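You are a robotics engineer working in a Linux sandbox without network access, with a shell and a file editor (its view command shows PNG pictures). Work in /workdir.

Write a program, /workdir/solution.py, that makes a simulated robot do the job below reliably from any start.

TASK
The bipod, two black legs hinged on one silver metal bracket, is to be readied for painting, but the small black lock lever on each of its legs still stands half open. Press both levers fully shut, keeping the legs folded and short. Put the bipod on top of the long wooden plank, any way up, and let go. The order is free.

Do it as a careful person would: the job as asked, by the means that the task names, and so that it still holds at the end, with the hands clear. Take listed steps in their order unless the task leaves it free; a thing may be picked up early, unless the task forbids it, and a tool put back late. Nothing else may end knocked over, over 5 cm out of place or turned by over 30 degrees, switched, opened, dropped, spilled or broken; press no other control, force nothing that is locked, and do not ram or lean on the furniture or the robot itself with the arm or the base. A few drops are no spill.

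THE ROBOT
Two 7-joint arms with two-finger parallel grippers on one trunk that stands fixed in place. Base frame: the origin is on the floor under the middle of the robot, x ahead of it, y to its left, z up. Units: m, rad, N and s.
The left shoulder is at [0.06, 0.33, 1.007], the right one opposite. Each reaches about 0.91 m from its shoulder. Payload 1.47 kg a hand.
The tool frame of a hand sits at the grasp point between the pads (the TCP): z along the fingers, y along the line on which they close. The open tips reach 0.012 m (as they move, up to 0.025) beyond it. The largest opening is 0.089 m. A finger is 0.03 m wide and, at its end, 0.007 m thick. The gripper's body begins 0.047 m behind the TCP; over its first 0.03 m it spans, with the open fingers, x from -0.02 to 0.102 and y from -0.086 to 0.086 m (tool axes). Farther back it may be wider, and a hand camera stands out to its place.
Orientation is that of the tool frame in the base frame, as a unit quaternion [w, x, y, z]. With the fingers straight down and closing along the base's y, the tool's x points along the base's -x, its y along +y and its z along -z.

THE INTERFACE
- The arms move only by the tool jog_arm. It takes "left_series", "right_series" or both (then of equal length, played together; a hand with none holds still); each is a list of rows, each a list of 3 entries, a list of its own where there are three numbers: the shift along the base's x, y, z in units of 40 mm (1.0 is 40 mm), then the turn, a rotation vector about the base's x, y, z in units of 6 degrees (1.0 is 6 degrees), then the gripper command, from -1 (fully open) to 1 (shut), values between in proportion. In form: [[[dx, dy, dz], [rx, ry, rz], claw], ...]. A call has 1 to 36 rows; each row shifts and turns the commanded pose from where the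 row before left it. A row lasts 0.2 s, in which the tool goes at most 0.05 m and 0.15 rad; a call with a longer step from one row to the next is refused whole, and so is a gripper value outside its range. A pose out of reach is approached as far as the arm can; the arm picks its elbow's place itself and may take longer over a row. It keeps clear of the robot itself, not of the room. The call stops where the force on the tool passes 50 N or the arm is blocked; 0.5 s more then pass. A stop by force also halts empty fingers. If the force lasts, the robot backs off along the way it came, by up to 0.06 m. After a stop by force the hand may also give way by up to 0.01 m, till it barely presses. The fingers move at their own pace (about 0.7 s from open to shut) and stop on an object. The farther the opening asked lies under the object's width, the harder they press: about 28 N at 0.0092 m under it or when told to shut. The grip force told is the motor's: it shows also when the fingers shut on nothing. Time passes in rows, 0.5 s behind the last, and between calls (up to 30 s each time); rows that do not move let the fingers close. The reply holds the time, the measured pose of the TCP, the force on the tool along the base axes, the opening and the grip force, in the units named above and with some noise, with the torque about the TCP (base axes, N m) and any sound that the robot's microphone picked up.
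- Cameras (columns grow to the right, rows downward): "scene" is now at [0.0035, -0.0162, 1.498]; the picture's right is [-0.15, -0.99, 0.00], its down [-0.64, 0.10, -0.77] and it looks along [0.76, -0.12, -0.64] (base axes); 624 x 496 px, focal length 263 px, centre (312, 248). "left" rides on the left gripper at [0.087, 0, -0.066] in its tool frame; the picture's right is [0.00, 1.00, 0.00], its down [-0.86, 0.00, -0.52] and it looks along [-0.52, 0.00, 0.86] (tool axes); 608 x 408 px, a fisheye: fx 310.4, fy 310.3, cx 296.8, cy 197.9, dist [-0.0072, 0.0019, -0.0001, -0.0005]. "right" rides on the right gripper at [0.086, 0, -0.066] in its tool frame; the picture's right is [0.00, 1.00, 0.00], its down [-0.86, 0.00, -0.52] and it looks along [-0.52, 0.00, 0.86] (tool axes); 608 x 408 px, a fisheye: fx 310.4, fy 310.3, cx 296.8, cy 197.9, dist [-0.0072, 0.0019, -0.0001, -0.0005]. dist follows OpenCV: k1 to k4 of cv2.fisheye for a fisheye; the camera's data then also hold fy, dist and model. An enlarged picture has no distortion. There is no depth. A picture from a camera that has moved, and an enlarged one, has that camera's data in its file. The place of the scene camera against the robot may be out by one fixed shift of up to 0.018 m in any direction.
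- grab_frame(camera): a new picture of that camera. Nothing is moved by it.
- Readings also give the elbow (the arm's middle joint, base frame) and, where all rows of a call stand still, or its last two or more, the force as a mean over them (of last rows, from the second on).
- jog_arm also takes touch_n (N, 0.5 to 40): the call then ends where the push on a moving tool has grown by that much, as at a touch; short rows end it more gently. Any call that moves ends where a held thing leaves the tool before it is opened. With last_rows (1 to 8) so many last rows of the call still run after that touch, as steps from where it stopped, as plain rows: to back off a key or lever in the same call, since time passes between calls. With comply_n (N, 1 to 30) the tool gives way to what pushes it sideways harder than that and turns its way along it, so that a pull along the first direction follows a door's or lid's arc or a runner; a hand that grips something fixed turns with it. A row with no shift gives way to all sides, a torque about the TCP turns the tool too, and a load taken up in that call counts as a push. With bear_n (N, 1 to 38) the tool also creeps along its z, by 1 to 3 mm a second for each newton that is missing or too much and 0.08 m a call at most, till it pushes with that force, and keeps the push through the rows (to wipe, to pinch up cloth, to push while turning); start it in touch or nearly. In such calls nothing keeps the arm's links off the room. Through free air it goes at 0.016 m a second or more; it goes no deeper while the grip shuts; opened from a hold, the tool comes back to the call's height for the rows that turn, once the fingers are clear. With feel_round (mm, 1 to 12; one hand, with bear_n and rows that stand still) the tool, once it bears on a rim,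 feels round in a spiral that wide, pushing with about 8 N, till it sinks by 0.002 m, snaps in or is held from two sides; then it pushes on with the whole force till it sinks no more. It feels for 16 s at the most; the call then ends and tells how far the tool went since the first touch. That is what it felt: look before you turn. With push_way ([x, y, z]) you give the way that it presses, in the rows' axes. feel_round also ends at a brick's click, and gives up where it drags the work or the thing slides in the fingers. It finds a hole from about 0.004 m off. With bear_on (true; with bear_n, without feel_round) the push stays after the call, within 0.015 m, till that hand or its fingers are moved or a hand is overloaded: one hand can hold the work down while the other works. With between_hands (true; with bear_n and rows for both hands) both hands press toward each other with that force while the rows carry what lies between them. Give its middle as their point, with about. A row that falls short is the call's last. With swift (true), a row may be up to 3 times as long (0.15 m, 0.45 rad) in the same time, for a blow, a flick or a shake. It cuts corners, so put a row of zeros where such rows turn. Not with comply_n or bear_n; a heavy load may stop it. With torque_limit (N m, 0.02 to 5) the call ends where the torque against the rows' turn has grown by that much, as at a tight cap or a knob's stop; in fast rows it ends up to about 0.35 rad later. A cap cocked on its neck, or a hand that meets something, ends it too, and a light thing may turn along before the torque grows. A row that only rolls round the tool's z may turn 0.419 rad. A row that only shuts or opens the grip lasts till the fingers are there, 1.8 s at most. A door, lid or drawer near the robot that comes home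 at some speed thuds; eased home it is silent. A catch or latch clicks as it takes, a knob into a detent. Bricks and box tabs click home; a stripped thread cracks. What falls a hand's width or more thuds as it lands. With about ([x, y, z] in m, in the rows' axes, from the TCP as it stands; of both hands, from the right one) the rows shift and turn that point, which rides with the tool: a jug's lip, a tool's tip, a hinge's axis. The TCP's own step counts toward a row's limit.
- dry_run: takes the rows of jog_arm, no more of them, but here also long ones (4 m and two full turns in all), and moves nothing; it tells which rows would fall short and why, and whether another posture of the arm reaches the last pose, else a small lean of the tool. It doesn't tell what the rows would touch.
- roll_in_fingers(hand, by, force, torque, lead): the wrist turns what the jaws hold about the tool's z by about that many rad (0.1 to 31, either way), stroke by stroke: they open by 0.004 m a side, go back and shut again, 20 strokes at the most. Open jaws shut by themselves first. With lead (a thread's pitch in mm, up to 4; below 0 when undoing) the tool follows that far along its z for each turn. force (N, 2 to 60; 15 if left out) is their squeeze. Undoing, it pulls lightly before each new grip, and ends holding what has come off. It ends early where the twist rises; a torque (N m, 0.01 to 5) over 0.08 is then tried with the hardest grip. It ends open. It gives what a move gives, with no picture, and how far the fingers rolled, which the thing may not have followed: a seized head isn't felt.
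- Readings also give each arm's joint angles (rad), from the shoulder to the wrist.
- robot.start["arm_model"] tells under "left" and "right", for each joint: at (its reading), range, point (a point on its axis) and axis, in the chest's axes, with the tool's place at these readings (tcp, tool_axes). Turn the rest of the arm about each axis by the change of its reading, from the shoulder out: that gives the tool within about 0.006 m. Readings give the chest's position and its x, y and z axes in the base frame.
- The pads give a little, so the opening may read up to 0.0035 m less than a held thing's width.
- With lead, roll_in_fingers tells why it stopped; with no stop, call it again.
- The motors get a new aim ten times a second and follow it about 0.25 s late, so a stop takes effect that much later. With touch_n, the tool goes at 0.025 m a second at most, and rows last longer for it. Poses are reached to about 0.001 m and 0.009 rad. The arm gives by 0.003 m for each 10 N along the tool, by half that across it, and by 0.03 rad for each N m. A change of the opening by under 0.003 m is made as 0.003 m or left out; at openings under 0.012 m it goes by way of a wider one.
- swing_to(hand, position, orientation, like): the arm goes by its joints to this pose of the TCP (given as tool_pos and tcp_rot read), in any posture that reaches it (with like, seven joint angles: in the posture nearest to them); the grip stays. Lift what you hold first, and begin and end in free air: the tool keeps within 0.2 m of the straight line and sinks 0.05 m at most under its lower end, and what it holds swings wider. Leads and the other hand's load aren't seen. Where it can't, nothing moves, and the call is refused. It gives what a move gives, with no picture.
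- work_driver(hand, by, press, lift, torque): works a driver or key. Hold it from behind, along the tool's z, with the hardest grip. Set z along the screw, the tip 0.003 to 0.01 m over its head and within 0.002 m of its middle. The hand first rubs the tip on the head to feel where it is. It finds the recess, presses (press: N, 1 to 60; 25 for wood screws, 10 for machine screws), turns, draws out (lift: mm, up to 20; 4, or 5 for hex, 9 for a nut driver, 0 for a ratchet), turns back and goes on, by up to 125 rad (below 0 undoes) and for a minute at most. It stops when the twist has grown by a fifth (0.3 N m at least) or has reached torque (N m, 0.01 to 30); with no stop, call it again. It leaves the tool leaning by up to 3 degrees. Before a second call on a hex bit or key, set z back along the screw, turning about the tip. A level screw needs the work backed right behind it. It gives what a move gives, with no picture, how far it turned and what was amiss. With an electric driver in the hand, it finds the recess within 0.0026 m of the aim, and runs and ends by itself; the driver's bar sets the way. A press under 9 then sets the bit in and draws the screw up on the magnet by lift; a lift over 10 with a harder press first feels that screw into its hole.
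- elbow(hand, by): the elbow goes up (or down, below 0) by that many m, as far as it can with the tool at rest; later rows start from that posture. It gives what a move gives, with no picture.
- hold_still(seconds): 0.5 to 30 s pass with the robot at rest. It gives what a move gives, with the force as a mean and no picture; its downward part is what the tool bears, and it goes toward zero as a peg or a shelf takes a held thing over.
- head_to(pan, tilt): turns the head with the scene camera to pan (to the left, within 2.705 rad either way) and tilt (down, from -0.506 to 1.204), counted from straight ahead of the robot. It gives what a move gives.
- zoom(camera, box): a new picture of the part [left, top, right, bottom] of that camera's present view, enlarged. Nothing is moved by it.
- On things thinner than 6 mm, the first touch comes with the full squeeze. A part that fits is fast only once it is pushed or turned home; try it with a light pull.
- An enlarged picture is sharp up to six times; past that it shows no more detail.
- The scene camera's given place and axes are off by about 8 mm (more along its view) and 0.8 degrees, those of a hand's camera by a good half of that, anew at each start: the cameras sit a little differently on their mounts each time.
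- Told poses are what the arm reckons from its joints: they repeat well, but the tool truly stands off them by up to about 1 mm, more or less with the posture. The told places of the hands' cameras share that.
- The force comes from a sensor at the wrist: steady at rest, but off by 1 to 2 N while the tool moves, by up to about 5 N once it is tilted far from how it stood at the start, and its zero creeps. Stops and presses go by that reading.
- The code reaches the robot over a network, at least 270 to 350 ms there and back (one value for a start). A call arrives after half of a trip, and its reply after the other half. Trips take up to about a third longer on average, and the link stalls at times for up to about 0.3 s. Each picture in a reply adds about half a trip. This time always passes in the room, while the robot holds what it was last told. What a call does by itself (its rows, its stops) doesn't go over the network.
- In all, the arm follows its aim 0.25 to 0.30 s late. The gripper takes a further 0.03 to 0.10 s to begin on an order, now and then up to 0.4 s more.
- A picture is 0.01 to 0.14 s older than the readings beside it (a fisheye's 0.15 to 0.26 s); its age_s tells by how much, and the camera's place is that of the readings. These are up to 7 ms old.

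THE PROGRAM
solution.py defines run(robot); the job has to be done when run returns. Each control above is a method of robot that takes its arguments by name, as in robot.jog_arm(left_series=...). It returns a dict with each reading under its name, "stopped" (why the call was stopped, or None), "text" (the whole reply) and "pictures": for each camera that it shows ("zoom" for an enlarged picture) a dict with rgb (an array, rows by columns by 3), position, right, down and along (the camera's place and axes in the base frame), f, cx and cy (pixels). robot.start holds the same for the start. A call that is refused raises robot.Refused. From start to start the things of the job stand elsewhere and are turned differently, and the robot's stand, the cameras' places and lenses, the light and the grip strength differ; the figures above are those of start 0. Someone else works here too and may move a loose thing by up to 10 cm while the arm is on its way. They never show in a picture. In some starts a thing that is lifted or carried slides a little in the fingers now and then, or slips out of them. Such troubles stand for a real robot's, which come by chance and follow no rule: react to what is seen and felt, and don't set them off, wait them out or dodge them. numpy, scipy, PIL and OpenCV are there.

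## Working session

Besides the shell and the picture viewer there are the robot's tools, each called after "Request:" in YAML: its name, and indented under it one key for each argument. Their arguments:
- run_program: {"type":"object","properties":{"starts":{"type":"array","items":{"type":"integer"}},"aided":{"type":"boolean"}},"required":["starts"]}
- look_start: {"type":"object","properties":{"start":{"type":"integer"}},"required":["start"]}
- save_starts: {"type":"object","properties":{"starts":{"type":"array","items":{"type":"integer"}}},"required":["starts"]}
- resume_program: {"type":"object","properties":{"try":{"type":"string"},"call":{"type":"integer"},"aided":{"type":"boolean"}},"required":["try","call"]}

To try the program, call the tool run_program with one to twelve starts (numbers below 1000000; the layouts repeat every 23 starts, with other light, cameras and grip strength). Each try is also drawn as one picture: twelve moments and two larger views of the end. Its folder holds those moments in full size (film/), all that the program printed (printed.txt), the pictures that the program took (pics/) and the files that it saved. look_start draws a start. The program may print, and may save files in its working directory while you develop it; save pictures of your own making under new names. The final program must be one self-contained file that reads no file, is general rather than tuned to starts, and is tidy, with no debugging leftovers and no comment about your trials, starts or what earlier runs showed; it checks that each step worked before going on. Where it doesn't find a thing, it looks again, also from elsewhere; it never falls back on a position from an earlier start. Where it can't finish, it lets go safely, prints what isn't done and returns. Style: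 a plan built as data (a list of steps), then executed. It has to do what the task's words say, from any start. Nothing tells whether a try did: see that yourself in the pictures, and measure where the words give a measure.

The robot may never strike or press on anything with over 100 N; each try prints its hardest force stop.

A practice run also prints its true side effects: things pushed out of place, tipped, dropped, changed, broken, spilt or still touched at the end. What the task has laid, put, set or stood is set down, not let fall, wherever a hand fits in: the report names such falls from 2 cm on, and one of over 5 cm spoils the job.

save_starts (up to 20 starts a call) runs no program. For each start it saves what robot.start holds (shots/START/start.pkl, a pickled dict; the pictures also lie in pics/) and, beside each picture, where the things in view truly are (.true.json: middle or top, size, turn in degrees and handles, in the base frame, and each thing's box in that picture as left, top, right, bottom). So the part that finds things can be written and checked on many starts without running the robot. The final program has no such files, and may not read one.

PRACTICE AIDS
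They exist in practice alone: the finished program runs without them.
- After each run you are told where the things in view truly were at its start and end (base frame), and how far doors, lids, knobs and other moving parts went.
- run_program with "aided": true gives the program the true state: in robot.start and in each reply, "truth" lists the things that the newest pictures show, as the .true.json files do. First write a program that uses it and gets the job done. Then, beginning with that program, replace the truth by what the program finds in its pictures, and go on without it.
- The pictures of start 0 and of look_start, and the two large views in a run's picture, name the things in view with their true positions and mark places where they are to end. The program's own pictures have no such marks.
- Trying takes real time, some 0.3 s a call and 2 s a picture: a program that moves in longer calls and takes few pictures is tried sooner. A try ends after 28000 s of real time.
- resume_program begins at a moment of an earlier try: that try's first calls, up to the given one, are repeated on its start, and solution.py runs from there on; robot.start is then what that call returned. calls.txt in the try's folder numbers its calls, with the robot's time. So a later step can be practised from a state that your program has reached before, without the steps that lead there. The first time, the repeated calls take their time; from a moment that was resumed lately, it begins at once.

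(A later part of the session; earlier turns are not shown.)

View /workdir/pics/slips.png

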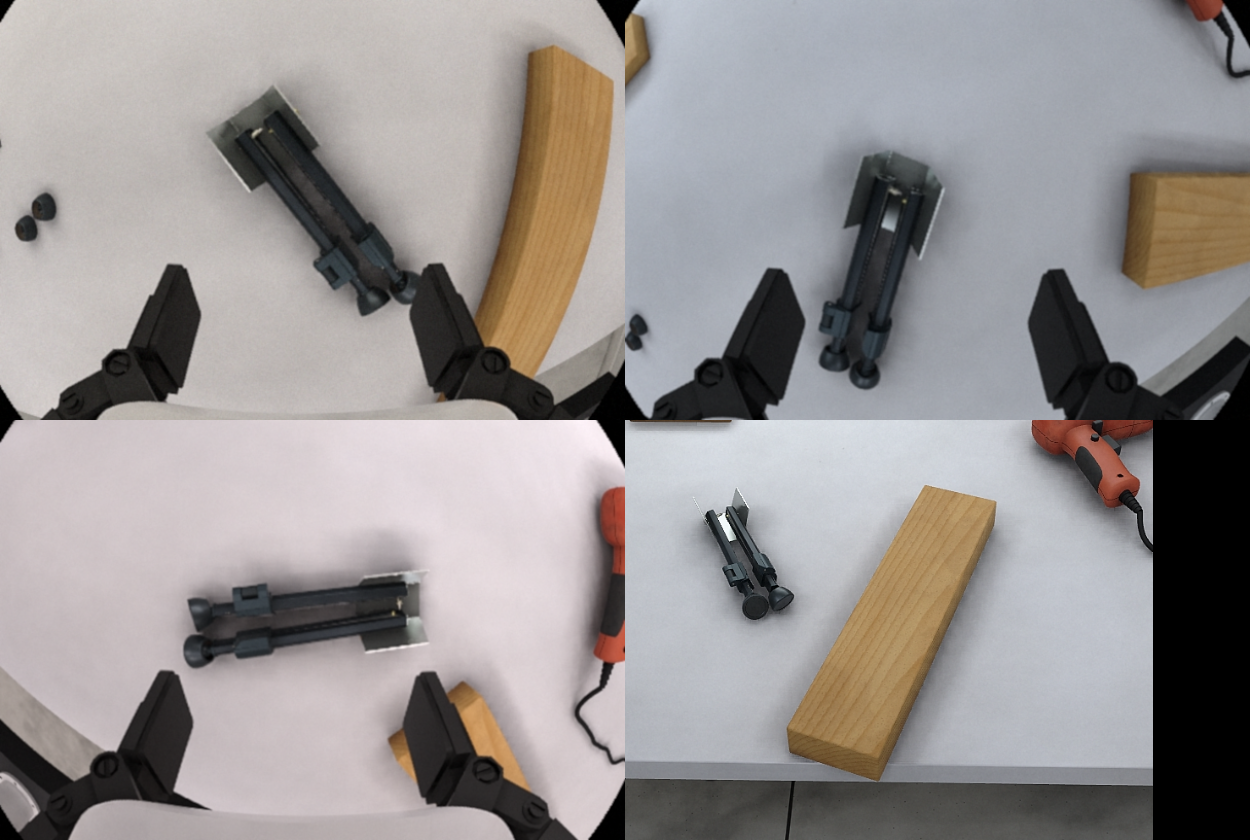

